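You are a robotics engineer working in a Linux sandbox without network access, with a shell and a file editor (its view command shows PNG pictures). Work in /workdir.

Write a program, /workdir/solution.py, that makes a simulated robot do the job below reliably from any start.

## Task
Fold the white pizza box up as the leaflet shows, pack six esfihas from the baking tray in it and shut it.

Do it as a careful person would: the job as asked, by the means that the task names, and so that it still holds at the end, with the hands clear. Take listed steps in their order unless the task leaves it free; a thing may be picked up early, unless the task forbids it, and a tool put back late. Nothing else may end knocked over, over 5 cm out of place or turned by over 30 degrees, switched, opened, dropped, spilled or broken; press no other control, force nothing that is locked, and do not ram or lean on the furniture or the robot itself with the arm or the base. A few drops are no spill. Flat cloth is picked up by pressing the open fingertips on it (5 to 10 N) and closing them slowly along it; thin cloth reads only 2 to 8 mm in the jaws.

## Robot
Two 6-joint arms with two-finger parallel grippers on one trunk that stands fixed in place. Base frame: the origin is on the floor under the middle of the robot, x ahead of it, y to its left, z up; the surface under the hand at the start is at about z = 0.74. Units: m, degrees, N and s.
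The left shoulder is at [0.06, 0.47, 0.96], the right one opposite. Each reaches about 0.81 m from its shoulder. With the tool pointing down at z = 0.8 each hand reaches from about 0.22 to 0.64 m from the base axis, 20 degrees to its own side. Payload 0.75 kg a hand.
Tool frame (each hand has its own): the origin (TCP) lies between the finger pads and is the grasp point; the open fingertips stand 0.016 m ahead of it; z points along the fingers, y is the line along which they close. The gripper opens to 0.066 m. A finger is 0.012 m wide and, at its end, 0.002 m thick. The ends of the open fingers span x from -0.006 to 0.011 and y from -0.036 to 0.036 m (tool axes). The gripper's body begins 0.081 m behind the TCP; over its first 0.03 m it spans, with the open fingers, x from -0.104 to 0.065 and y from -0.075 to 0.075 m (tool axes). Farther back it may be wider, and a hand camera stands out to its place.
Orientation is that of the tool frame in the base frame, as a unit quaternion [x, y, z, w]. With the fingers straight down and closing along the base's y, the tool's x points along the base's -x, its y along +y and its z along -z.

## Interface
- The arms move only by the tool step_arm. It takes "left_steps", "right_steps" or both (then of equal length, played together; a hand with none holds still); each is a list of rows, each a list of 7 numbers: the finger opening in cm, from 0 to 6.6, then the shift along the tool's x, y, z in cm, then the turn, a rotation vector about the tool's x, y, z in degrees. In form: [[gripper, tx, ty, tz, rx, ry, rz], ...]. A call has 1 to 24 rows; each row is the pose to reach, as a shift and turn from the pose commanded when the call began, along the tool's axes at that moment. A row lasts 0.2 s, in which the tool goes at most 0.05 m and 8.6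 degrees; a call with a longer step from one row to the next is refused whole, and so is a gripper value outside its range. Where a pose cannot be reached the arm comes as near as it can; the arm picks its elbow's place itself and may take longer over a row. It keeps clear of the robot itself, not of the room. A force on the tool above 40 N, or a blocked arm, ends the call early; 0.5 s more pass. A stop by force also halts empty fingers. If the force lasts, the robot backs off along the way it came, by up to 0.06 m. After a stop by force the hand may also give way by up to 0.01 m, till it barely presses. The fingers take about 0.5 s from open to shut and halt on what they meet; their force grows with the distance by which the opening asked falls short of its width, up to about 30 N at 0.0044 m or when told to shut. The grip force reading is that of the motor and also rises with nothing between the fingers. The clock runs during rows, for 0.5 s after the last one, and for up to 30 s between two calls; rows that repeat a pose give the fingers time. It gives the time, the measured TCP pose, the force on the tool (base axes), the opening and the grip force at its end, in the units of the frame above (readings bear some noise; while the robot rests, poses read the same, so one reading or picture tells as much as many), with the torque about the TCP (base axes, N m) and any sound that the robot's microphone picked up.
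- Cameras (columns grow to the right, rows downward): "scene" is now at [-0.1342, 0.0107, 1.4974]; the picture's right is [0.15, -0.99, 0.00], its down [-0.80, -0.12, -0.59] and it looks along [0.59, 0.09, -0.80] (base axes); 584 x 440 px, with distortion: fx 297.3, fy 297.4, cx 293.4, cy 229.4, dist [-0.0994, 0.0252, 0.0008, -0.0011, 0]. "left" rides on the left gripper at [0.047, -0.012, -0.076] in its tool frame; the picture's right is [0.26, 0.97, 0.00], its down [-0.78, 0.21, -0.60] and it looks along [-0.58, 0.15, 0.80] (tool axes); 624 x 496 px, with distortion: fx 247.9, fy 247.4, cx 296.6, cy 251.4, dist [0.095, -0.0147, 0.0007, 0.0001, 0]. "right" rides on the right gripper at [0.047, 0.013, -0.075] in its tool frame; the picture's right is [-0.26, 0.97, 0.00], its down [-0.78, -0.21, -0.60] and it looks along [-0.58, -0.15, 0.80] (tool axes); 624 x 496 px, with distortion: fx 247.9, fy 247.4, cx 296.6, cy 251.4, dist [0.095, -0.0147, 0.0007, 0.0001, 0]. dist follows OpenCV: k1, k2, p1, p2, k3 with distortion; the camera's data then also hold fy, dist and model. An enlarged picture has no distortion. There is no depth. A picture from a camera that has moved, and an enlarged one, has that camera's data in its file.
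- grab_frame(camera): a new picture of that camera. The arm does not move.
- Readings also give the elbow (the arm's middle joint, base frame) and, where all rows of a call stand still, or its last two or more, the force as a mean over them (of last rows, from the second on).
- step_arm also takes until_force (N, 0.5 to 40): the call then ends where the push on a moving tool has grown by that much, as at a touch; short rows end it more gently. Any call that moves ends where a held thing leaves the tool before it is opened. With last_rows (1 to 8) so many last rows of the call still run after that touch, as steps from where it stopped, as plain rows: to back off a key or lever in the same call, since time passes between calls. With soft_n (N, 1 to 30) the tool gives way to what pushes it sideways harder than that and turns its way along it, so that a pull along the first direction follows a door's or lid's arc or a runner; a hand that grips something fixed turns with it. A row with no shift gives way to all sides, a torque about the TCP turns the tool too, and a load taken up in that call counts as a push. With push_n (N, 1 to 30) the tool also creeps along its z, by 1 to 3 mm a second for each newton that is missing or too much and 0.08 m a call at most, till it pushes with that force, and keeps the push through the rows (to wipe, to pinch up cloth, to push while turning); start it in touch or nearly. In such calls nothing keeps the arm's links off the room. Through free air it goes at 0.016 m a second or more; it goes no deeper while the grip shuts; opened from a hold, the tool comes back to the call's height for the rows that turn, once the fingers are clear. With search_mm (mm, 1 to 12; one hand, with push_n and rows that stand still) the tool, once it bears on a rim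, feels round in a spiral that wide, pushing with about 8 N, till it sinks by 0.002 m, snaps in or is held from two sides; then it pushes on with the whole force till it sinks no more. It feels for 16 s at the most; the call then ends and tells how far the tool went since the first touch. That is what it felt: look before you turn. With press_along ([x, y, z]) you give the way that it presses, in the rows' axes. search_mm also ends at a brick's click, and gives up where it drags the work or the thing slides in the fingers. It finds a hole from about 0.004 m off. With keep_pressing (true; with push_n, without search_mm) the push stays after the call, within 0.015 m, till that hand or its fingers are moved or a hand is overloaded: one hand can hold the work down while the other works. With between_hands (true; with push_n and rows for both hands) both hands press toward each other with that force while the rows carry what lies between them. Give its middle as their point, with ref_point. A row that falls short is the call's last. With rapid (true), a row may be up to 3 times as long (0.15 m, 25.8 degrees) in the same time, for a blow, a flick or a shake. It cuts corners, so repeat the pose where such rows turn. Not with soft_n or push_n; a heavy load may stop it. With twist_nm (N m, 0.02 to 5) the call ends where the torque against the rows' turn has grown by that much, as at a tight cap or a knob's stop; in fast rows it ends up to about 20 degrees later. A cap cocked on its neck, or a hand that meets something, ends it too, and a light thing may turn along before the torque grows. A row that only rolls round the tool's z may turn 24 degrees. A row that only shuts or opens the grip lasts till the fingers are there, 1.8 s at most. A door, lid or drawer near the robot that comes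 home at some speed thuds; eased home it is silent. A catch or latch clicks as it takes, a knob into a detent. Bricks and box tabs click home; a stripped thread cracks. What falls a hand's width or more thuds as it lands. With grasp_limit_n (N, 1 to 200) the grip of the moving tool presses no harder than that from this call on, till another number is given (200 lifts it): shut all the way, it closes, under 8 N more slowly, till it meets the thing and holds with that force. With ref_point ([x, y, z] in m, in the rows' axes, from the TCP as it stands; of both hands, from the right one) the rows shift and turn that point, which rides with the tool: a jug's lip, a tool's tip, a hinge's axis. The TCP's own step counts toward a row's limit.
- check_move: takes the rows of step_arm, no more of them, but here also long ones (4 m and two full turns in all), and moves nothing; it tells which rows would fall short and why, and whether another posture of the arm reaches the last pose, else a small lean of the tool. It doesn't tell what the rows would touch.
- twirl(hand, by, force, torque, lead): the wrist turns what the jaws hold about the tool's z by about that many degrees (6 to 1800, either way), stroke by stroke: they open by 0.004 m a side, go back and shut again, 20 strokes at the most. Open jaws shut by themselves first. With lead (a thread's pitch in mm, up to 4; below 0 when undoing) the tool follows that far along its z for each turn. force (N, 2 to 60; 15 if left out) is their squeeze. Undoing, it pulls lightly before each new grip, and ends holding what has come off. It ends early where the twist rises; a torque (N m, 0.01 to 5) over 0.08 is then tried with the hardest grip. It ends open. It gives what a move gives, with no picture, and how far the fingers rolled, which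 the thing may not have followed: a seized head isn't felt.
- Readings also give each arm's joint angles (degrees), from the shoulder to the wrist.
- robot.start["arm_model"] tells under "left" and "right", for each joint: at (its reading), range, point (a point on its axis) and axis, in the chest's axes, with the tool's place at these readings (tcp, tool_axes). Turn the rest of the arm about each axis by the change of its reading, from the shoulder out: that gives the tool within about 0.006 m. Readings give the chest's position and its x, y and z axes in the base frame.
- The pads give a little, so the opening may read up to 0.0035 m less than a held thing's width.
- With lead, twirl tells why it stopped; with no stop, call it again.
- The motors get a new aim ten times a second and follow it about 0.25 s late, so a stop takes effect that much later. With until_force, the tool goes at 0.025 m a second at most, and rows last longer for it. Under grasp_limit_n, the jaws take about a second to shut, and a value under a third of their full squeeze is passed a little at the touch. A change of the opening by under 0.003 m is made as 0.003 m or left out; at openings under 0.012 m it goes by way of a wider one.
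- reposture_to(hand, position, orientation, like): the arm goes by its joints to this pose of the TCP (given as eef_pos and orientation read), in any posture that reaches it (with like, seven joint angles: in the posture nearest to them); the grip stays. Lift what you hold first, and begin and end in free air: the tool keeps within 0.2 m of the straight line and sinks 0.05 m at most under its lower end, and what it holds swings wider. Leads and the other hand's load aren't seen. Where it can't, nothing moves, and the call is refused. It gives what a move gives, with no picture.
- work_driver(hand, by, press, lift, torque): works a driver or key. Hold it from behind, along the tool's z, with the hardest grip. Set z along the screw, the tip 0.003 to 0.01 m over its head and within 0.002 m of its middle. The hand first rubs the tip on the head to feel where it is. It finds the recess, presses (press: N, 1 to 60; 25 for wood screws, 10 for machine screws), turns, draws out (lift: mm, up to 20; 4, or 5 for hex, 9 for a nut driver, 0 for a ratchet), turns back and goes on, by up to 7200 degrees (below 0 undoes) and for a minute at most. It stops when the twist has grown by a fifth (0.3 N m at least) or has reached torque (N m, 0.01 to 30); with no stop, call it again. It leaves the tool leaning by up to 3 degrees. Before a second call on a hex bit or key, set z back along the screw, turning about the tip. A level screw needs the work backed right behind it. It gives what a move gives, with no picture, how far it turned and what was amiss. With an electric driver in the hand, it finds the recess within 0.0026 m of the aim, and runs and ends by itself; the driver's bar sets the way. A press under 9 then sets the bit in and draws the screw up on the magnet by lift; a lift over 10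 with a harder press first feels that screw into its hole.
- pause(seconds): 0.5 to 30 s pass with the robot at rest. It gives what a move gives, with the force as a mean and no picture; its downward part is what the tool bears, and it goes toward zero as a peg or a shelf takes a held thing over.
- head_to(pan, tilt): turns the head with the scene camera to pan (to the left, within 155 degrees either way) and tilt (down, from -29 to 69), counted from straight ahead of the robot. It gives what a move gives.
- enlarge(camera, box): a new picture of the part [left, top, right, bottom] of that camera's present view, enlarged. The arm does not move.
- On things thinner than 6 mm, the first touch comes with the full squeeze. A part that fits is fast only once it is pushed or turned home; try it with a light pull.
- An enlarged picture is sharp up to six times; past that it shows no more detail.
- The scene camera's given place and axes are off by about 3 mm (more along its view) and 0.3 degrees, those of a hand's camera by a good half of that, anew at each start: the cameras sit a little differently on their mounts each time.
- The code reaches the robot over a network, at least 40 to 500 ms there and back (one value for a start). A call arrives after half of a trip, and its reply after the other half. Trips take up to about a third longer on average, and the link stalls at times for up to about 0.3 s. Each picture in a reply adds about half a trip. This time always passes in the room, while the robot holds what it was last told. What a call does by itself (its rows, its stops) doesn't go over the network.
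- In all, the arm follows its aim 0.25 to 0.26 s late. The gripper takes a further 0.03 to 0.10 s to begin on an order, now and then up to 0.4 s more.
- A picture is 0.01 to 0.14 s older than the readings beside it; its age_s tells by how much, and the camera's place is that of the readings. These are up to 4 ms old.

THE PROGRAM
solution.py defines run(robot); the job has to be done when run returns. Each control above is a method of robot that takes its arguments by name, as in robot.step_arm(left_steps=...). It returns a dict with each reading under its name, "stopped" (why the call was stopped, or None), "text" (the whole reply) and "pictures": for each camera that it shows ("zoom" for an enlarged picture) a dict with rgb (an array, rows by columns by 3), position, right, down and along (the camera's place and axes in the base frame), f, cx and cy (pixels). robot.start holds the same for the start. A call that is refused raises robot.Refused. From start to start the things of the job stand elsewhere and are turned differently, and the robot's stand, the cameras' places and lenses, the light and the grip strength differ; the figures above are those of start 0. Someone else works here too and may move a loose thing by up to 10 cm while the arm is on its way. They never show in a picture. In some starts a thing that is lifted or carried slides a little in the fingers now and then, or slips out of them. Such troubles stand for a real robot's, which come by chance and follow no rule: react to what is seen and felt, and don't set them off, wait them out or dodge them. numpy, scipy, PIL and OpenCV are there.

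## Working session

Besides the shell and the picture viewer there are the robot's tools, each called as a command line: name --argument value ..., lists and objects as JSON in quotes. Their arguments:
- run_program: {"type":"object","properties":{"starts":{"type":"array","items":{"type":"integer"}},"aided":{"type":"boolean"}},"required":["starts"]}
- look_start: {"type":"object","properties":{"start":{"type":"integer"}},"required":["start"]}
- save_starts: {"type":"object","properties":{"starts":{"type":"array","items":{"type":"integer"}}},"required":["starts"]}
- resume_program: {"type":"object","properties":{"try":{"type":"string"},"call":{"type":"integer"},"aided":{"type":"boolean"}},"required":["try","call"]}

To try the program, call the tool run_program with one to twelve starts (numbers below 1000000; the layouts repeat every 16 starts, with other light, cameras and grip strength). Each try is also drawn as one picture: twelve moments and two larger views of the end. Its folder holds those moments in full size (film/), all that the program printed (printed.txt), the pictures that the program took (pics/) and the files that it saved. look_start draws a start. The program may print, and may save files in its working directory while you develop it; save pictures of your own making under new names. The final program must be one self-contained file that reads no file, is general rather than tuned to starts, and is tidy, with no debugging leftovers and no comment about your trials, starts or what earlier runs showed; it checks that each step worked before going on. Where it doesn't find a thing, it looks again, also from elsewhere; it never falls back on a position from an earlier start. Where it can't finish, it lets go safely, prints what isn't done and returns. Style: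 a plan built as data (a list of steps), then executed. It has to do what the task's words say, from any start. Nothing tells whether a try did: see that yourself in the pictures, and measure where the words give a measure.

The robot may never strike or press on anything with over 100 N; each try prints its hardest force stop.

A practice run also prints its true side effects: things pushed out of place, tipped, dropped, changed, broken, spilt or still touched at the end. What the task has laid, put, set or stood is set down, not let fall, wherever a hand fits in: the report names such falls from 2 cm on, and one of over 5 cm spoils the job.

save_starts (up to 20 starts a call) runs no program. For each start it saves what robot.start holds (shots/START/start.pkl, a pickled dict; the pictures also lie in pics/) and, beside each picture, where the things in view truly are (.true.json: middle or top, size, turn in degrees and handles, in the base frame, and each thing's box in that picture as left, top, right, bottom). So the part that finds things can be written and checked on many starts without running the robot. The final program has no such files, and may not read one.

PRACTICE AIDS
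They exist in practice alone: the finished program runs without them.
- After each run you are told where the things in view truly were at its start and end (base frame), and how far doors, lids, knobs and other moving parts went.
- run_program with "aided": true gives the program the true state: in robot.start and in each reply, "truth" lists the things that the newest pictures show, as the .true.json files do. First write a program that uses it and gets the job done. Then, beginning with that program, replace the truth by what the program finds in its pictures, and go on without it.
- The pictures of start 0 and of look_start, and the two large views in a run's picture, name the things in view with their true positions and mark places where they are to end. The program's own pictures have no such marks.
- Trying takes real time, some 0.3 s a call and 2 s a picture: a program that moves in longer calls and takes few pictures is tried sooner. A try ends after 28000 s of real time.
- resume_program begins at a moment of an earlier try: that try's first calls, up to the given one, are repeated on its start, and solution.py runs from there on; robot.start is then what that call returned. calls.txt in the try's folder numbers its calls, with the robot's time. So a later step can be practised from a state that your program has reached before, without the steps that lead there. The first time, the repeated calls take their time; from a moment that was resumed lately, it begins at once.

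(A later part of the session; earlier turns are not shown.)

```bash
cd /workdir/src; cat g_fold.py
```

```text
# ---------------------------------------------------------------- folding

INSIDE, OUTSIDE = -1, 1  # the finger toward the box's middle, and the one beyond the crease
RAISED = 14  # the least angle at which a finger gets a hold on a flap
SPOTS = 0, 35, -35, 70, -70  # along a side
LENGTH = {'side': SIDE, 'front ear': 54.7, 'back ear': 49.8, 'wing': WING, 'flap': 34.5}


def length_of(name):
    return next(length for part, length in LENGTH.items() if name.endswith(part))


def ears_of(name):
    return [ear for ear in NAMES if PANELS[ear].parent == name]


def sprung_back(angle):
    """Where a crease comes to rest after being bent that far."""
    return 0.6 * (angle - 13.5)


class Crease:
    """The upright plane across a crease, at one spot along it.

    In it s runs outward from the crease and z up from the table. The hand leans
    inward by a positive angle; sign tells which of its fingers is the outside one.
    """

    def __init__(self, cell, name, along, sign):
        self.cell, self.name, self.sign = cell, name, sign
        self.out = np.array([*PANELS[name].out, 0.0])
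        self.spot = np.where(self.out, [*PANELS[name].hinge, 0], [along, along, 0])

    def at(self, s, z, lean, gap, finger=0, grip=None):
        """The pose with one fingertip, or the point between the two, at (s, z)."""
        out, (cos, sin) = self.cell.box.axes @ self.out, cs(lean)
        across = out * cos + UP * sin
        point = self.cell.box.to_world(self.spot) + out * s + UP * z - finger * across * gap / 2
        return Pose(point, frame(out * sin - UP * cos, across * self.sign), gap if grip is None else grip)

    def astride(self, angle, radius, grip=0):
        """The pose with the fingers along a flap that stands at this angle."""
        return self.at(*radius * cs(angle) + (0, CARD / 2), angle - 90, grip)

    def arc(self, start, end, radius):
        return [self.astride(angle, radius) for angle in steps(start, end, 7)]

    def tip(self, finger):
        """Where a fingertip is now."""
        arm, box = self.cell.left, self.cell.box
        point, axes, _ = arm.pose()
        point = box.to_box(point + finger * self.sign * axes[:, 1] * arm.width / 2) - self.spot
        return point @ self.out, point[2]

    def touch(self, pose, push):
        """Come down on the table or the card, and count heights from what is felt."""
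        self.spot[2] += self.cell.left.touch(pose, push)

    def edge(self, name=None):
        """Where the underside of a flap's free edge is."""
        name, box = name or self.name, self.cell.box
        panel, index = PANELS[name], NAMES.index(name)
        reach = INNER if name == 'inner wall' else length_of(name)
        point = np.where(self.out, [*panel.hinge, 0], [*self.spot[:2], 0]) + self.out * reach
        R, t = box.frames()[:2]
        point = box.to_box(R[index] @ point + t[index]) - self.spot
        return np.array([point @ self.out, point[2]])

    def fork(self, edge, lean, depth):
        """Poses that bring the outside finger under a raised edge and the other over it, and how deep."""
        cos, sin = cs(-lean)
        depth = min(depth, (edge[1] - 2) / cos)
        s, z = edge - depth * np.array([sin, cos])
        gap = np.clip((edge[1] - z + 11) / sin, 28, 62)
        way = (edge[0] + 16, edge[1] + 40), (edge[0] + 14, z + 6), (edge[0] + 4, z), (s, z)
        return [self.at(*point, lean, gap, OUTSIDE) for point in way], depth


def creases(cell, name, spots):
    return [Crease(cell, name, along, sign) for along in spots for sign in (1, -1)]


def ear_creases(cell, ear):
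    return creases(cell, ear, [PANELS[ear].hinge[0]])


def slide_in(arm, way):
    """Follow the poses of a fork, slowly where it is close."""
    arm.path(way[1:2])
    arm.settle()
    arm.path(way[2:], step=6)


def pry_poses(crease, edge, top):
    return ([crease.at(edge + 7, z, -7, OPEN, OUTSIDE) for z in (60, 0)]
            + [crease.at(edge - OPEN, 3, lean, 58, INSIDE) for lean in steps(0, top, 8)])


def pry(cell, options, outcome, edge, press, squeeze, leans, bump=0, short=9, movable=True):
    """Lift a lying flap: squeeze its edge toward a fingertip pressed on the card behind it, and lean inward."""
    arm = cell.left
    crease = cell.begin(options, lambda c: pry_poses(c, edge, leans[-1]), [outcome], movable)
    arm.path([crease.at(edge + 7, 20, -7, OPEN, OUTSIDE)])
    crease.touch(crease.at(edge + 7, 0, -7, OPEN, OUTSIDE), 1)
    arm.path([crease.at(edge - bump, 0, -7, OPEN, OUTSIDE)], 2, step=4)
    arm.path([crease.at(crease.tip(OUTSIDE)[0], 0, -1.5, OPEN, OUTSIDE)], press)
    anchor = crease.tip(INSIDE)[0]
    arm.fingers(OPEN - short - 3, grasp_limit_n=squeeze)
    for lean in leans:
        press = arm.press_on([crease.at(anchor, 3, lean, arm.width - 1, INSIDE, arm.width - short)], press, swing=4)
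        if arm.read('gripper_force') < 1:
            break
    anchor, gap = crease.tip(INSIDE)[0], arm.width
    arm.goal = crease.at(anchor, 3, lean, gap, INSIDE)
    arm.path([arm.goal, crease.at(anchor, 3, lean - 10, min(OPEN, gap + 15), INSIDE)], 5, grasp_limit_n=200)
    arm.path([crease.at(anchor - 2, 12, lean - 15, OPEN, INSIDE), crease.at(anchor - 2, 60, lean / 3, OPEN, INSIDE)])


def lift_ear(cell, ear, **options):
    edge = length_of(ear) * cs(cell.box[ear])[0]
    pry(cell, ear_creases(cell, ear), {ear: 22}, edge, 16, 4, (18, 34), bump=3, **options)


def lever_side(cell, side):
    """Start a side's crease: raise one of its ears, then pry by that ear's edge."""
    ears = {-138: side.replace('side', 'front ear'), 135: side.replace('side', 'back ear')}
    first = bool(max(cell.box['near side'], cell.box['far side']) < 60)

    def room_at(spot, places):
        # Until one side stands the box is hard to move, so the place must also suit the next moves.
        pairs = zip(creases(cell, side, [spot]), creases(cell, side, [spot / 2]))
        return cell.room_for([pry_poses(crease, 40, 36) + first * ([later.astride(70, 70, 40)] + later.arc(65, 140, 7))
                              for crease, later in pairs], places)

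    def effort(spot):
        here, ear = room_at(spot, cell.here())[0], ears[spot]
        lifting = cell.room_for([pry_poses(c, length_of(ear), 34) for c in ear_creases(cell, ear)], cell.here())[0]
        moving = 0 if here > 1 else 2 - min(1, room_at(spot, cell.free_places()).max())
        return moving + (cell.box[ear] <= RAISED) * (1 + 1.5 * (lifting < 1))

    spot = min(ears, key=effort)
    if cell.box[ears[spot]] <= RAISED:
        return lift_ear(cell, ears[spot])
    cell.require(lambda places: room_at(spot, places))
    pry(cell, creases(cell, side, [spot]), {side: 20}, 40, 20, 12, (12, 24, 36), bump=1, movable=False)


def pry_side(cell, side):
    edge = cs(cell.box[side]) @ (SIDE, CARD / 2)
    pry(cell, creases(cell, side, SPOTS), {side: 40}, edge, 20, 10, (12, 24, 36, 46), short=7)


def release(arm, crease, start, angle, radius):
    """Bring a pinched flap back to where it will stay, open and draw out."""
    arm.path(crease.arc(start, angle, radius), 3, swing=8)
    arm.path([crease.astride(angle, radius, 16)])
    arm.path([crease.astride(angle, 65, 16)])


def bite_side(cell, side):
    """Take a half raised side between the fingers and turn it well past upright."""
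    arm, (cos, sin) = cell.left, cs(cell.box[side])
    inner = np.array([8 * cos - 1.5 * sin, 1.5 + 8 * sin + 1.5 * cos])
    edge = np.array([SIDE * cos + 1.5 * sin, 1.5 + SIDE * sin - 1.5 * cos])
    across, back = cs(-20), cs(70)
    gap, depth = (edge - inner) @ across, (edge - inner) @ back
    middle = inner + across * gap / 2

    def entry(crease):
        return [crease.at(*middle + back * rise, -20, gap + slack)
                for rise, slack in ((depth + 30, 18), (depth + 8, 18), (0, 12), (0, 0))]

    outcome = {side: 72, **{ear: cell.box[ear] / 3 for ear in ears_of(side)}}
    crease = cell.begin(creases(cell, side, SPOTS), lambda c: entry(c) + c.arc(70, 140, 7), [outcome])
    slide_in(arm, entry(crease))
    arm.path([crease.astride(70, SIDE - depth)], 5, step=3)
    arm.path(crease.arc(70, 140, 7), 8, swing=8)
    release(arm, crease, 140, 78, 7)


def draw_over(cell, name, spots, anchor, top):
    """Bend a standing flap almost flat: one fingertip stands on the card inside, the other draws the flap over."""
    arm, start, length = cell.left, cell.box[name], length_of(name)
    foot, reach, leans, gaps = np.array([-anchor, 3.0]), length - 12, [], []
    for angle in np.r_[start, steps(start, top, 6)]:
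        along = cs(angle)
        root = 1.5 * along[::-1] * [1, -1] + (0, 1.5) - foot
        if angle <= 135:
            lean = min(45, 0.95 * (angle - start))
            gap = (root + length * along) @ cs(lean)
            reach = min(length - 10, (gap * cs(lean) - root) @ along)
        else:
            lean, gap = min(45, bearing(root + reach * along)), np.linalg.norm(root + reach * along)
            reach -= 0.8
        leans.append(lean)
        gaps.append(min(OPEN, gap))

    def stroke(crease):
        return [crease.at(*foot, lean, gap, INSIDE, gap - 4) for lean, gap in zip(leans, gaps)]

    outcome = {name: sprung_back(top - 6), **{ear: -3 for ear in ears_of(name)}}
    crease = cell.begin(creases(cell, name, spots), lambda c: [c.at(-anchor, 75, 0, OPEN, INSIDE)] + stroke(c),
                        [outcome])
    arm.path([crease.at(-anchor, 15, 0, OPEN, INSIDE)])
    crease.touch(crease.at(*foot, 0, OPEN, INSIDE), 2)
    arm.path([crease.at(*foot, 0, OPEN, INSIDE)], 18)
    push = arm.press_on(stroke(crease), 18, swing=8)
    s, gaps = crease.tip(INSIDE)[0], np.linspace(arm.width + 4, OPEN, 8)
    arm.path([crease.at(s, 3, lean, gap, INSIDE) for lean, gap in zip((30, 35, 35, 30, 22, 14, 6, 0), gaps)],
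             0.6 * push, swing=8)
    arm.path([crease.at(s + 4, 15, 0, OPEN, INSIDE), crease.at(s + 4, 60, 0, OPEN, INSIDE)])


def roll_ear(cell, ear, top, radius, height, rest):
    """Pinch an ear of a standing side from above and roll it inward."""
    arm, panel, start = cell.left, PANELS[ear], cell.box[ear]
    across = np.array([np.sign(panel.hinge[0]), 0, 0])

    def at(crease, angle, height, grip):
        box, (cos, sin) = cell.box, cs(min(87, max(80, cell.box[panel.parent]) + angle / 4))
        upright, inward = across * cos + UP * sin, UP * cos - across * sin
        cos, sin = cs(angle)
        point = across * SIDE_U + crease.out * EAR_V + upright * height + (crease.out * cos + inward * sin) * radius
        return Pose(box.to_world(point + UP * CARD / 2),
                    box.axes @ frame(-upright, (inward * cos - crease.out * sin) * crease.sign), grip)

    def arc(crease, first, last):
        return [at(crease, angle, height, 0) for angle in steps(first, last, 10)]

    crease = cell.begin(creases(cell, ear, [across[0] * 80]), lambda c: [at(c, start, 70, 32)] + arc(c, start, top),
                        [{ear: sprung_back(top - 6)}])
    arm.path([at(crease, start, height, 32)])
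    arm.fingers(0)
    arm.path(arc(crease, start, top), 10, swing=8)
    arm.path(arc(crease, top, rest), 5, swing=8)
    arm.path([at(crease, rest, height, 16)])
    arm.path([at(crease, rest, 68, 16)])


def rock(cell, wall, top):
    """Start a lying wall's crease: pinch a folded ear and rock the box up on that wall."""
    arm = cell.left

    def at(crease, angle, grip=0, height=11):
        cos, sin = cs(angle)
        return crease.at(height * sin - 3.5 * cos, 1.5 + height * cos + 3.5 * sin, -angle, grip)

    def arc(crease, start, end):
        return [at(crease, angle) for angle in steps(start, end, 8)]

    crease = cell.begin(creases(cell, wall, (-76, 76)), lambda c: [c.at(0, 72, 0, 30)] + arc(c, 0, top),
                        [{wall: sprung_back(top - 10)}], rises=True)
    arm.path([crease.at(0, 17, 0, 30)])
    arm.path([at(crease, 0, 0, 15)])
    arm.path([at(crease, 0)], 8)
    arm.path(arc(crease, 0, top), 8)
    arm.path(arc(crease, top, 0), 3)
    arm.path([at(crease, 0, 20, 14)])
    arm.path([crease.at(0, 75, 0, 20)])


def bend_tab(cell, name, spots, top, rest):
    """Fork a flap of the hovering lid, pinch it and turn it up."""
    arm = cell.left

    def poses(crease):
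        way, depth = crease.fork(crease.edge(), -36, 26)
        return way + crease.arc(54, top, length_of(name) - depth)

    crease = cell.begin(creases(cell, name, spots), poses, [{name: sprung_back(top - 5)}])
    way, depth = crease.fork(crease.edge(), -36, 26)
    radius = length_of(name) - depth
    slide_in(arm, way)
    arm.path([crease.astride(54, radius)], 2, step=4)
    arm.path(crease.arc(54, top, radius), 5, swing=8)
    release(arm, crease, top, rest, radius)


# ---------------------------------------------------------------- the double front wall

STRIP = 'front wall', 'wall top', 'inner wall'


def strip_at(*angles):
    return dict(zip(STRIP, angles))


# A wall top that lies on the ears holds the sides upright.
UPRIGHT = {name: 89 for name in NAMES if name.endswith(('side', 'front ear'))}
CAUGHT, LOCKED = {**UPRIGHT, **strip_at(90, 75, 104)}, {**UPRIGHT, **strip_at(89, 89, 90)}
SPRUNG = [strip_at(50, 50, 61), strip_at(48, 50, 15), strip_at(48, 7, 47)]


def slopes(box):
    """The angles of the strip's three panels to the table."""
    return np.cumsum([box[name] for name in STRIP])


def on_strip(crease, angles, radius, grip=0):
    """The pose with the fingers along the inner wall, that far from its crease, for these slopes of the strip."""
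    point = cs(np.array(angles, float)) @ (FRONT, TOP, radius) + (0, CARD / 2)
    return crease.at(*point, angles[2] - 90, grip)


def raise_strip(cell):
    """Fork the strip's raised edge and swing the whole strip up by it."""
    arm = cell.left

    def swing(crease):
        return [on_strip(crease, (t - 28, t - 14, t), 16) for t in np.linspace(50, 105, 9)]

    crease = cell.begin(creases(cell, 'front wall', [0]), lambda c: c.fork(c.edge('inner wall'), -48, 23)[0] + swing(c),
                        [strip_at(20, 10, 10)])
    slide_in(arm, crease.fork(crease.edge('inner wall'), -48, 23)[0])
    arm.path([on_strip(crease, (20, 31, 42), 16)], step=4)
    arm.path(swing(crease), swing=8)
    arm.path([on_strip(crease, (0.8 * t - 4, 0.9 * t - 2, t), 16) for t in np.linspace(95, 42, 8)], swing=8)
    arm.path([on_strip(crease, (30, 36, 42), 16, 22)])
    arm.path([on_strip(crease, (30, 36, 42), 60, 22)])


def raise_wall(cell):
    """Slide the fingers down the strip to the front wall and turn that past upright."""
    arm, back = cell.left, cs(42)
    deep = FRONT * cs(cell.box['front wall']) + (0, CARD / 2) - back * (FRONT - 28) + 3 * cs(-48)

    def entry(crease):
        return [crease.at(*deep + back * rise, -48, gap) for rise, gap in ((95, 30), (70, 30), (30, 22), (0, 18))]

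    crease = cell.begin(creases(cell, 'front wall', [0]), lambda c: entry(c) + c.arc(42, 103, 28), [{'front wall': 49}])
    slide_in(arm, entry(crease))
    arm.path([crease.astride(42, 28)], 3, step=4)
    arm.path(crease.arc(42, 103, 28), 5, swing=8)
    arm.path(crease.arc(103, 62, 28), 2, swing=8)
    arm.path([crease.astride(62, 28, 16)])
    arm.path([crease.astride(60, 72, 18), crease.astride(60, 105, 18)])


def fold_strip(cell):
    """Fold the strip over the ears and clamp it till the tabs catch; a strip that is curled needs no rolling."""
    start = slopes(cell.box)
    if start[2] < 145:
        return roll_strip(cell, start)
    crease = cell.begin(creases(cell, 'front wall', [0]), lambda c: [curling(c, start)[0].above(45)] + curling(c, start)
                        + [c.at(-24, 4, 8, 30, INSIDE)], [CAUGHT] + SPRUNG)
    cell.left.path([curling(crease, start)[0].above(6)])
    clamp_strip(cell, crease, start)


def rolling(crease, start, radius, end):
    """Poses that roll the pinched strip to this slope; a wall top not yet creased bends once the wall is upright."""
    wall, poses = min(92, 144 - start[2] + start[0]), []
    for share in np.linspace(0, 1, 16):
        raised, slope = min(1, share / (0.9 if radius > 0 else 0.6)), start[2] + share * (end - start[2])
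        top = slope - (start[2] - start[1] + 8 * raised) * (radius > 0)
        poses.append(on_strip(crease, (start[0] + raised * (wall - start[0]), top, slope), radius))
    return poses


def pinch_and_roll(cell, start, radius, end, outcomes, later=lambda crease: []):
    arm = cell.left
    crease = cell.begin(creases(cell, 'front wall', [0]),
                        lambda c: [on_strip(c, start, 65, 24)] + rolling(c, start, radius, end) + later(c), outcomes)
    roll = rolling(crease, start, radius, end)
    arm.path([roll[0]._replace(grip=18), roll[0]])
    expect(arm.width > 0.8, 'the strip is not in the fingers')
    arm.path(roll[1:10], 3, swing=8)
    arm.path(roll[10:], 7, swing=8)
    return crease


def crease_top(cell):
    """Start the wall top's crease: the pinching fingers reach past the inner wall's crease and keep that straight."""
    rest, radius = np.array([50, 80, 80]), -TOP / 2
    crease = pinch_and_roll(cell, slopes(cell.box), radius, 156, [strip_at(50, 28, 0)])
    cell.left.path([on_strip(crease, angles, radius) for angles in np.linspace((90, 146, 146), rest, 8)], 2, swing=8)
    cell.left.path([on_strip(crease, rest, radius, 18)])
    cell.left.path([on_strip(crease, rest, 65, 18)])


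def roll_strip(cell, start):
    """Roll the inner wall over by a pinch, and get one finger to each side of the double wall."""
    arm = cell.left
    crease = pinch_and_roll(cell, start, 18, 160, [CAUGHT] + SPRUNG,
                            lambda c: [c.at(-29, 46, -25, 44, INSIDE), c.at(-24, 4, 8, 30, INSIDE)])
    # The upper finger holds the inner wall down while the other comes out from under it and takes its place.
    s, z = crease.tip(OUTSIDE)
    way = (s, z - 1, 70, 8), (0.7 * s - 7, z - 3, 62, 18), (0.3 * s - 17, 47, 48, 28), (-24, 45, 30, 32)
    arm.path([crease.at(*pose, OUTSIDE) for pose in way], 10, step=4, swing=7)
    arm.path([crease.at(-24, 45, -24, 32, OUTSIDE)], 10, swing=7)
    expect(crease.tip(OUTSIDE)[1] < 54, 'the inner wall does not go down')
    arm.path([crease.at(-24, 45, -24, 2, OUTSIDE)], 10)
    arm.path([crease.at(-26, 46, 25, 2, INSIDE)], 8, swing=7)
    arm.path([crease.at(-26, 46, 25, gap, INSIDE) for gap in range(8, 51, 6)], 8)
    arm.path([crease.at(-26, 46, -22, 50, INSIDE)], 8, swing=7)
    clamp_strip(cell, crease, np.array([86, 174, 188]))


def curling(crease, start):
    """Poses that curl the strip on from these slopes: one fingertip on the inner wall, the other behind the wall."""
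    poses = []
    for share in np.linspace(0, 1, 7):
        wall, top, inner = start + np.minimum(1, share / np.array([0.7, 0.7, 1])) * ((90, 182, 220) - start)
        pressing = cs(np.array([wall, top, inner, inner - 90])) @ (FRONT, TOP, 21, 1.5) + (0, CARD / 2)
        span = cs(np.array([wall, wall - 90])) @ (32, 2.5 + 4 * (share == 0)) + (0, CARD / 2) - pressing
        lean = max(-45, bearing(span))
        poses.append(crease.at(*pressing, lean, span[0] / cs(lean)[0], INSIDE))
    return poses


def clamp_strip(cell, crease, start):
    """Push the inner wall down with a fingertip, squeeze it to the front wall and lower its tabs into their slots."""
    arm, lean = cell.left, 12
    arm.path(curling(crease, start), 7, step=4)
    arm.path([crease.at(-25, 18, lean / 2, 28, INSIDE), crease.at(-23, 9, lean, 27, INSIDE, 24.5)], 7, step=4)
    if crease.tip(INSIDE)[1] > 13:
        arm.path([arm.goal], 14)
    # The leaning fingers lift the inner wall as they close, so that its tabs ride over the base.
    z = max(6, crease.tip(INSIDE)[1])
    arm.goal = crease.at(-23, z, lean, 27, INSIDE)
    arm.path([crease.at(-16, z, lean, 19.5, INSIDE, 15), crease.at(-8.5, z, lean, 12, INSIDE, 0)], step=2)
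    arm.fingers(0)
    if arm.width < 15:
        for squeeze in (12, 8, 5, 3):
            arm.path([crease.at(-8.5, z - 4, lean, 12, INSIDE, 0)], 3 + 0.4 * arm.read('gripper_force'),
                     grasp_limit_n=squeeze)
    arm.fingers(30)
    arm.path([crease.at(-5, z + 4, 0, OPEN)], grasp_limit_n=200)
    arm.path([arm.goal.above(85)])


def press_strip(cell):
    """Press the wall top with both fingertips until the tabs click home."""
    arm = cell.left

    def at(crease, z):
        return Pose(cell.box.to_world((0, -101, z)), frame(-UP, cell.box.axes[:, 0] * crease.sign), 40)

    crease = cell.begin(creases(cell, 'front wall', [0]), lambda c: [at(c, 95), at(c, 44)], [CAUGHT] + SPRUNG)
    arm.path([at(crease, 57)])
    arm.settle()
    for push, z in ((3, 47), (7, 46), (13, 45)):
        arm.path([at(crease, z)], push)
    arm.path([at(crease, 99)])
    if cell.clicks >= 2:
        cell.box, cell.outcomes, cell.locked = cell.box.bent(LOCKED), [], True
```

```bash
cd /workdir/src; cat h_move.py z_debug.py; sed -n 150,301p c_vision.py
```

```text
# ---------------------------------------------------------------- moving the box

EARS = [name for name in NAMES if name.endswith('ear')]
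EFFORT = np.array([1, 1, 3]) / 100  # of a change of place


def grip_on(crease):
    """The poses that take the box by this flap; the last one pinches it."""
    angle = crease.cell.box[crease.name]
    if angle >= 60:
        return [crease.astride(angle, 70, 32), crease.astride(angle, 17, 32), crease.astride(angle, 17)]
    way, depth = crease.fork(crease.edge(), -42, 26)
    return way + [crease.astride(48, length_of(crease.name) - depth - 4)]


def handles(cell):
    """The flaps by which the box may be moved, with the poses for that and what using each costs."""
    box = cell.box
    for side in ('far side', 'near side'):
        for crease in creases(cell, side, (0, 60, -60)) * bool(box[side] > RAISED):
            yield crease, grip_on(crease), [], 0 if box[side] >= 60 else 3
    for ear in EARS:
        for crease in ear_creases(cell, ear) * bool(box[PANELS[ear].parent] < 8):
            if box[ear] > RAISED:
                yield crease, grip_on(crease), [], 2
            else:
                yield (crease, [crease.at(64, 8, -42, 28, OUTSIDE), crease.astride(48, 24)],
                       [crease.at(60, 0, -7, OPEN, OUTSIDE), crease.at(-14, 3, 34, 58, INSIDE)], 4)


def plan_move(cell, places, room):
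    """The handle, posture and place that give most room for the next move, or get nearest to such a place."""
    arm, start = cell.left, cell.box.place
    good = places[room >= min(5, room.max() - 1)]
    short, short_now = (cKDTree(good * EFFORT).query(p * EFFORT)[0] for p in (places, start))
    depth = cKDTree(places[room < 1] * EFFORT).query(places * EFFORT)[0] if (room < 1).any() else 0
    worth = (0.5 * np.clip(room, 0, 12) + 8 * np.minimum(depth, 0.3) - 10 * short
             - abs(places - start) @ EFFORT - 0.03 * abs(places[:, 2]))
    now = min(0, cell.room.for_box(cell.box, cell.here())[0]) - 5
    ways = [start + share * (places - start) for share in (0.25, 0.5, 0.75, 1)]
    clear = np.all([cell.room.for_box(cell.box, way) > now for way in ways[:3]], 0)
    clear &= (abs(places - start) @ EFFORT > 0.12) & (short < short_now - 0.05)
    best = (-np.inf, None)
    for (crease, poses, prying, cost), posture in product(handles(cell), (BENT, FLIPPED)):
        reach = 2 + min(cell.room_for([prying or poses], cell.here())[0],
                        cell.margins(arm, poses, posture, cell.here())[0])
        if reach > -8:
            carried = np.min([cell.margins(arm, poses[-2:], posture, way) for way in ways]
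                             + [cell.margins(arm, poses, posture, places) + 2], 0)
            scores = np.where(clear & (carried > -5), worth - cost + 2 * np.minimum(carried, min(0, reach)), -np.inf)
            best = max(best, (scores.max(), (crease, posture, places[scores.argmax()])), key=lambda pair: pair[0])
    return best[1]


def move_box(cell, crease, posture, place):
    """Drag the box to a place by a side or an ear; an ear that still lies flat is only raised."""
    if cell.box[crease.name] <= RAISED:
        return lift_ear(cell, crease.name, movable=False)
    cell.approach(crease, lambda: grip_on(crease)[0], posture, [])
    arm, way, start, carried = cell.left, grip_on(crease), cell.box, []
    arm.path(way[1:2])
    arm.path(way[2:], step=6)
    arm.fingers(0)
    for share in np.linspace(0, 1, 8):
        cell.box = Box(start.place + share * (place - start.place), start.angles)
        carried.append(grip_on(crease)[-1])
    arm.path([pose.above(3) for pose in carried] + carried[-1:], step=20)
    arm.path(grip_on(crease)[-2::-1], step=15)




# ================= debug harness (not part of the final program)
import pickle, time, os, glob, traceback, sys, builtins
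np.set_printoptions(suppress=True, precision=1, linewidth=200)
CFG = dict(stop=None, cheat=True, only_survey=False)
exec(open('/workdir/src/cfg.py').read())
LOG = open('log.txt', 'w', buffering=1)
def log(*a): builtins.print(*a, file=LOG)
print = log
AB = {n: ''.join(w[0] for w in n.split()) for n in NAMES}; AB.update({'far wing': 'fW', 'near wing': 'nW'})
def fmt(v, n=0): return ' '.join('%.*f' % (n, x) for x in v)
TRUE = {'angles': {}, 'place': None, 'tilt': 0, 'fresh': set(), 'es': []}
OFF = np.zeros(3)
def read_truth(reply):
    TRUE['fresh'] = set(); es = []
    for t in reply.get('truth') or []:
        n = t['name'].replace('white pizza box', '').strip().replace('left', 'near').replace('right', 'far').replace('lid wing', 'wing').replace('lid flap', 'flap')
        if n == '': TRUE['place'] = np.array([t['centre'][0] * 1000, t['centre'][1] * 1000, t['yaw']]) + OFF; TRUE['tilt'] = t.get('tilt', 0); TRUE['fresh'].add('base')
        elif n in NAMES and 'now' in t: TRUE['angles'][n] = t['now']; TRUE['fresh'].add(n)
        elif n == 'esfiha': es.append(np.array(t['centre']) * 1000 + OFF * [1, 1, 0])
    if es: TRUE['es'] = es
class Spy:
    def __init__(s, robot): s.r = robot; s.start = robot.start; s.Refused = robot.Refused; s.n = 0; s.cell = None; s.last = {}; s.pics = 0; s.reply = robot.start; read_truth(robot.start)
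    def __getattr__(s, name):
        def f(**k):
            r = getattr(s.r, name)(**k); s.n += 1; read_truth(r); c = s.cell
            if name in ('grab_frame', 'enlarge'): s.pics += 1; s.pic = r['pictures'][k['camera'] if name == 'grab_frame' else 'zoom']; return r
            s.reply = r
            ch = ' '.join('%s=%.0f' % (AB[n], a) for n, a in TRUE['angles'].items() if abs(a - s.last.get(n, 0)) > 1.2)
            s.last.update({n: a for n, a in TRUE['angles'].items() if abs(a - s.last.get(n, 0)) > 1.2})
            if name == 'step_arm' and c and c.box:
                h = 'left' if 'left_steps' in k else 'right'; arm = getattr(c, h); c.reply = r; p = arm.pose().point
                b = Box(TRUE['place']) if TRUE['place'] is not None else c.box
                who = [x.name for x in traceback.extract_stack()[:-1] if x.name not in ('send', 'call', 'path', 'move', 'press_on')][-1]
                ex = [l for l in r['text'].split('\n') if not l.startswith(('clock', 'left_', 'right_', 'chest', 'head', 'stops so far', 'left joints allow', 'right joints allow'))]
                if who != 'swing_to' or ex or ch: log('   %d %s %s @ %s e %s F %s g %.1f %.0fN %s box %s %s %s' % (s.n, who, h[0], fmt(b.to_box(p)), fmt((p - arm.goal.point) @ b.axes), fmt(r[h + '_force']), arm.width, r[h + '_gripper_force'], ch, fmt(b.place), TRUE['tilt'] or '', str(ex)[:130] if ex else ''))
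            elif r.get('stopped') or ch: log('   %d %s %s %s' % (s.n, name, r.get('stopped') or '', ch))
            return r
        return f
def true_box(box):
    b = box.bent(TRUE['angles']) if TRUE['angles'] else box.copy()
    if TRUE['place'] is not None and 'base' in TRUE['fresh']: b.place = np.where(abs(b.place - TRUE['place']) > [4, 4, 1.5], TRUE['place'], b.place)
    return b
SEEN = []
def compare(cell, tag, prior, outcomes):
    expected = {n for o in outcomes for n in o}
    spy, b = cell.robot, cell.box
    bad = {n: (b[n], TRUE['angles'][n]) for n in TRUE['fresh'] if n != 'base' and abs(b[n] - TRUE['angles'][n]) > (2 if n in ('lid', 'back wall') else 3.5)}
    d = b.place - TRUE['place'] if 'base' in TRUE['fresh'] else np.zeros(3)
    log(' %s %d pic %d t %.0f place %s d %s' % (tag, spy.n, spy.pics, spy.reply['clock'], fmt(b.place), fmt(d, 1)), ' '.join('%s=%.0f' % (AB[n], b[n]) for n in NAMES if n in expected), 'BAD ' + ' '.join('%s %.0f/%.0f' % (AB[n], *v) for n, v in bad.items()) if bad else '')
    SEEN.append(dict(tag=tag, n=spy.n, pic=spy.pics, joints=cell.left.joints(), error=cell.left.error.copy(), prior=(prior.place, prior.angles), outcomes=outcomes, est=(b.place.copy(), b.angles.copy()), true=(TRUE['place'], dict(TRUE['angles']), set(TRUE['fresh']))))
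    if CFG['cheat']:
        for n, v in bad.items():
            if abs(v[0] - v[1]) > 6: b.angles[NAMES.index(n)] = v[1]
def wrap(cls, name):
    old = getattr(cls, name)
    def deco(f): setattr(cls, name, lambda *a, **k: f(old, *a, **k))
    return deco
@wrap(Cell, 'look')
def _(old, cell):
    prior, outcomes = cell.box.copy(), cell.outcomes
    old(cell); compare(cell, 'LOOK', prior, outcomes); save(cell)
@wrap(Cell, 'take_stock')
def _(old, cell):
    old(cell); pickle.dump((cell.robot.pic, cell.box.place, cell.box.angles), open('zoom%d.pkl' % cell.robot.n, 'wb')); save(cell)
    log(' STOCK', cell.robot.n, np.round(cell.packed).astype(int).tolist(), len(cell.outside), 'true', [np.round(cell.box.to_box(e)).astype(int).tolist() for e in TRUE['es'] if outside_by(cell.box, e) < 20])
@wrap(Cell, 'check_lid')
def _(old, cell):
    prior, outcomes = cell.box.copy(), cell.outcomes
    old(cell); pickle.dump((cell.robot.pic, prior.place, prior.angles, TRUE), open('lid%d.pkl' % cell.robot.n, 'wb')); compare(cell, 'LID', prior, outcomes); save(cell)
def save(cell):
    if TRUE['place'] is not None:
        st = dict(off=OFF, place=cell.box.place, angles=cell.box.angles, el=cell.left.error, er=cell.right.error, stage=STATE.get('stage', 0), room_file=STATE['room'], extra={k: v for k, v in cell.__dict__.items() if k in ('packed', 'outside', 'vacated', 'clicks', 'locked')}, mr=cell.right.measured, title=PLAN[STATE.get('stage', 0)].title)
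        pickle.dump(st, open('/workdir/state2/%.2f_%.4f.pkl' % (cell.robot.reply['clock'], cell.robot.reply['left_eef_pos'][0]), 'wb'))
@wrap(Cell, 'approach')
def _(old, cell, crease, hover, posture, outcomes):
    prior = cell.box.copy(); old(cell, crease, hover, posture, outcomes); compare(cell, 'hover %s %s %+d %+d' % (AB[crease.name], fmt(crease.spot[:2]), crease.sign, posture), prior, [])
@wrap(Cell, 'confirm')
def _(old, cell, arm, *a):
    prior = cell.box.copy(); ok = old(cell, arm, *a)
    if not ok or arm.side == 'right' or cell.right.measured: compare(cell, 'confirm %s %s' % (arm.side, ok), prior, [])
    return ok
@wrap(Cell, 'overview')
def _(old, cell):
    v = old(cell); pickle.dump(cell.robot.pic, open('overview%d.pkl' % cell.robot.n, 'wb')); return v
@wrap(Cell, 'measure')
def _(old, cell, arm, count):
    vs = old(cell, arm, count); log('MEASURED', arm.side, arm.error, 'box', cell.box.place, TRUE['place'])
    if arm.side == 'left' and TRUE['place'] is not None: OFF[:] += cell.box.place - TRUE['place']; TRUE['place'] = cell.box.place.copy()
    STATE['room'] = '/workdir/state2/room_%d.bin' % (abs(hash(cell.box.place.tobytes())) % 10 ** 9); pickle.dump(cell.room.__dict__, open(STATE['room'], 'wb'))
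    return vs
PLAN = [st._replace(look=getattr(Cell, st.look.__name__)) for st in PLAN]
STATE = {}; T0 = time.time()
VIEWS = []
@wrap(Arm, 'view')
def _(old, arm):
    v = old(arm); b = arm.cell.box
    VIEWS.append(dict(pic=arm.cell.robot.pics, n=arm.cell.robot.n, side=arm.side, joints=v.joints, error=arm.error.copy(), place=b.place.copy(), angles=b.angles.copy(), true=(TRUE['place'], dict(TRUE['angles']), set(TRUE['fresh']), list(TRUE['es'])))); return v
@wrap(Cell, 'close_up')
def _(old, cell, points):
    v = old(cell, points); b = cell.box or Box((0, 0, 0))
    VIEWS.append(dict(pic=cell.robot.pics, n=cell.robot.n, side='scene', joints=cell.left.joints(), error=None, place=b.place.copy(), angles=b.angles.copy(), true=(TRUE['place'], dict(TRUE['angles']), set(TRUE['fresh']), list(TRUE['es'])))); return v
_attempt, _work, _move_box, _Cell = attempt, work, move_box, Cell
def attempt(cell, step):
    log('STEP', step.move.__name__, *step.arguments[:1], 'call', cell.robot.n, 'real %.0f' % (time.time() - T0))
    if CFG['stop'] and CFG['stop'] in step.move.__name__ + ' ' + str(step.arguments[:1]): raise SystemExit
    return _attempt(cell, step)
def move_box(cell, *a): log(' MOVE'); return _move_box(cell, *a)
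_pick_up = pick_up
def pick_up(arm, source, tilt): log(' PICK', arm.side, fmt(arm.cell.box.to_box(source)), tilt); return _pick_up(arm, source, tilt)
def work(cell, stage): STATE['stage'] = PLAN.index(stage); return _work(cell, stage)
def resume(spy):
    r = spy.start; f = min(glob.glob('/workdir/state2/*.pkl'), key=lambda f: abs(np.array(f[16:-4].split('_'), float) - [r['clock'], r['left_eef_pos'][0]]) @ [1, 100])
    st = pickle.load(open(f, 'rb')); OFF[:] = st['off']; read_truth(r); cell = spy.cell = _Cell(spy); cell.room.__dict__ = pickle.load(open(st['room_file'], 'rb')); STATE['room'] = st['room_file']
    cell.left.error, cell.right.error, cell.left.measured, cell.right.measured = st['el'], st['er'], True, st.get('mr', False); cell.box = true_box(Box(st['place'], st['angles'])); cell.__dict__.update(st['extra'])
    for arm in (cell.left, cell.right): arm.goal = arm.pose()
    cell.overview()
    log('RESUMED', f, r['clock'], cell.box.place, cell.box.angles)
    if 'resume' in CFG: return CFG['resume'](cell)
    for stage in PLAN[st['stage'] + ('title' not in st):]:
        if not work(cell, stage): log('GAVE UP', stage.title); break
_run = run
def run(robot):
    global Cell
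    spy, t0, end = Spy(robot), time.time(), 'done'
    def Cell(r): spy.cell = _Cell(r); return spy.cell
    try:
        if robot.start['clock'] > 0: resume(spy)
        elif CFG['only_survey']: Cell(spy).survey()
        else: _run(spy)
    except SystemExit: end = 'stopped'
    except Exception as e: log(traceback.format_exc()); end = repr(e)[:150]
    pickle.dump(SEEN, open('seen.pkl', 'wb')); pickle.dump(VIEWS, open('views.pkl', 'wb')); b = spy.cell.box
    builtins.print(end, 'calls', spy.n, 'real %.0f' % (time.time() - t0), ' '.join('%s=%.0f' % (AB[n], a) for n, a in (TRUE['angles'].items() or zip(NAMES, b.angles)) if abs(a) > 3))
    if not CFG.get('keep_view'): robot.head_to(pan=150, tilt=-25); robot.grab_frame(camera='scene')
        change = -np.linalg.solve(weighted @ columns + np.diag(spread ** -2.0),
                                  weighted @ misses + offset / spread ** 2)
    return change


def align_camera(view, box):
    """Move a view's camera until the box's edges fit, and note how firmly they hold it."""
    eye, axes = view.eye, view.axes
    for reach in (40, 30, 20, 12, 8, 5, 3, 2, 2):
        matches = match_edges(view, box, reach)
        columns = -np.c_[matches.gradients, swing_columns(matches, np.eye(3), view.eye)]
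        offset = np.r_[view.eye - eye, turn_of(view.axes @ axes.T)]
        change = robust_step(columns, matches.misses, matches.weights, 0.25 * reach, offset, np.repeat([12.0, 4], 3))
        view.eye, view.axes = view.eye + change[:3], turn(change[3:]) @ view.axes
    scatter = 4 * np.linalg.inv(columns.T * matches.weights @ columns + 1e-3 * np.eye(6))
    view.firmness = np.linalg.inv(np.linalg.cholesky(scatter + np.diag(np.repeat([0.7, 0.15], 3) ** 2)))
    return Fit([view], box).agreement() > 0.6


class Fit(namedtuple('Fit', 'views box')):
    """A box and the pictures that it is matched to."""

    def tally(self, panels=None):
        return sum(edge_tally(view, self.box, panels) for view in self.views)

    def agreement(self):
        """The share of the expected edges that is seen."""
        found, due = self.tally().sum(1)
        return found / (due + 10)

    def merit(self, panels=None):
        """How well the box explains the pictures, by its edges and by its silhouette."""
        return self.tally(panels).sum(1) @ (1, -0.5) + sum(
            3 * covered(view, self.box) - np.sum((view.shift / view.slack) ** 2) for view in self.views)

    def searched(self, radius, swing, pitch):
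        """With the box at the place where, in the first picture, its outline has card inside and table outside."""
        view, box = self.views[0], self.box
        edges = expected_edges(view, box)
        if len(edges.points) < 10:
            return self
        scale = view.f / np.linalg.norm(edges.points - view.eye, axis=1, keepdims=True)
        card = cv2.GaussianBlur(view.card, (0, 0), max(1.0, pitch * scale.mean() / 3))
        pixels = np.vstack([edges.pixels + edges.normals * scale * k * pitch for k in (-0.8, 0.8)])
        face = box.shows(view.eye, view.rays(pixels)) != BROWN
        points = view.on_level(pixels, np.tile(edges.points[:, 2:], (2, 1)))
        every = max(1, len(points) // 400)
        points, signs = box.to_box(points)[::every], (face - face.mean())[::every] / (face.var() + 0.01)
        shifts = np.arange(-radius, radius + 1, pitch)
        shifts = np.stack(np.meshgrid(shifts, shifts, [0]), -1).reshape(-1, 3)
        best = (-np.inf, None)
        for yaw in np.arange(-swing, swing + 0.1, pitch / 3):
            moved = Box(box.place + [0, 0, yaw]).to_world(points) + shifts[:, None]
            scores = view.sample(card, view.project(moved)) @ signs / len(signs)
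            scores -= 1e-4 * (np.linalg.norm(shifts, axis=1) + abs(yaw))
            best = max(best, (scores.max(), (*shifts[scores.argmax()][:2], yaw)))
        return Fit(self.views, Box(box.place + best[1], box.angles))

    def refined(self, spread, reaches, leeway=(30, 30, 10)):
        """With place, angles and cameras fitted to the edges, sought within each of these reaches in turn.

        The spread tells how far each angle may be from the given one, the leeway the same for the place.
        """
        views, box, count = self.views, self.box.copy(), len(NAMES) + 2
        spread = np.r_[leeway, spread[1:], np.repeat([view.slack for view in views], 3)]
        for reach in reaches:
            parts = []
            for view, own in zip(views, np.eye(len(views))):
                matches = match_edges(view, box, reach)
                swings = swing_columns(matches, *box.frames()[2:]) * CARRIES.T[matches.panel]
                parts.append((np.c_[matches.gradients[:, :2], swings, -np.kron(own, matches.gradients)],
                              matches.misses, matches.weights))
            offset = np.concatenate([box.place - self.box.place, (box.angles - self.box.angles)[1:]]
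                                    + [view.shift for view in views])
            change = robust_step(*map(np.concatenate, zip(*parts)), 0.25 * reach, offset, spread)
            box.place += change[:3]
            box.angles[1:] += change[3:count]
            views = [view.shifted(shift) for view, shift in zip(views, change[count:].reshape(-1, 3))]
        return Fit(views, box)

    def scanned(self, name, span):
        """With one crease at the angle within this span that explains the pictures best."""
        panels, now = CARRIES[NAMES.index(name)], self.box[name]
        fits = [Fit(self.views, self.box.bent({name: now + change}))
                for change in np.arange(-span, span + 1, 1 if name in LONG else 3) if -13 < now + change < 127]
        return max(fits + [self], key=lambda fit: fit.merit(panels) - min(4, abs(fit.box[name] - now) / 5))

    def rescanned(self, names):
        """With these creases sought through their whole range."""
        fit, loose = self, np.isin(NAMES, names)
        for span in (120, 12):
            for name in names:
                fit = fit.scanned(name, span)
            fit = fit.refined(np.where(loose, GIVE, FIXED), (5, 3))
        return fit.refined(np.where(loose, 2 * GIVE, GIVE), (5, 3, 2, 2))


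def with_parents(names):
    """These creases and those that they hang on, from the base outward."""
    parts = {part for name in names for part in lineage(name)[:1 if name in LONG else 3]}
    return [name for name in NAMES[1:] if name in parts]


def locate(views, box, outcomes):
    """Match the box to pictures, after a move that may have left its creases at any of these angles."""
    guesses, fits = [box.bent(outcome) for outcome in outcomes] + [box], []
    worked = with_parents(name for outcome in outcomes for name in outcome)
    loose = np.isin(NAMES, worked)

    def worth(fit):
        surprise = [np.minimum(abs(fit.box.angles - guess.angles) / 3, np.where(loose, 8, 20)) for guess in guesses]
        return fit.merit() - np.sum(surprise, 1).min()

    for searches in ([(0, 0, 5), (25, 6, 5)], [(130, 30, 10)]):
        for guess, search in product(guesses, searches):
            fit = Fit(views, guess).searched(*search).refined(np.where(loose, GIVE, FIXED), (12, 8, 5))
            fits.append(fit.refined(np.where(loose, 2 * GIVE, GIVE), (5, 3, 2, 2)))
        best = max(fits, key=worth)
        found, due = best.tally()
        for names in filter(None, (worked, with_parents(np.array(NAMES)[due - 2 * found > 8]))):
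            best = max(best, best.rescanned(names), key=worth)
        fits = [best]
        if best.agreement() > 0.75:
            break
    if best.agreement() > 0.55:
        # A slight change in a crease that was left alone is taken for noise.
        return Box(best.box.place, np.where(loose | (abs(best.box.angles - box.angles) > GIVE / 2),
                                            best.box.angles, box.angles))


def find_esfihas(view, middle, radius):
    """The middles of the dark fillings in light crusts that lie round this point."""
    span = np.arange(-radius, radius + 1, 1.5)
    grid = np.stack(np.meshgrid(middle[0] + span, middle[1] + span, [TABLE + 14]), -1)[:, :, 0]
    pixels = view.project(grid)
    rgb, food = view.sample(view.rgb, pixels), view.sample(view.brown, pixels) > 0.15
    offsets = 1.5 * np.mgrid[-24:25, -24:25]
    distance, quarters = np.hypot(*offsets), [(a * offsets[0] >= 0) & (b * offsets[1] >= 0)
                                              for a, b in product((1, -1), repeat=2)]

    def ring(image, inner, outer, part=True):
        kernel = (distance >= inner) & (distance < outer) & part
        return cv2.filter2D(image.astype(np.float32), -1, kernel / kernel.sum(), borderType=cv2.BORDER_CONSTANT)

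    yellow = rgb[..., 1] - rgb[..., 2]
    crust, filling = np.min([ring(yellow, 16, 24, part) for part in quarters], 0), ring(yellow, 0, 12)
    likeness = (crust - filling) / (ring(rgb[..., 0], 0, 24) + 0.1) * ring(food, 0, 23) ** 3
    score = likeness + 0.5 * (ring(food, 20, 26) - ring(food, 26, 32)) * (likeness > 0.015)
    peaks = (score == ndimage.maximum_filter(score, 25)) & (score > 0.2) & (likeness > 0.02)
    return list(grid[peaks][np.argsort(-score[peaks])])
```

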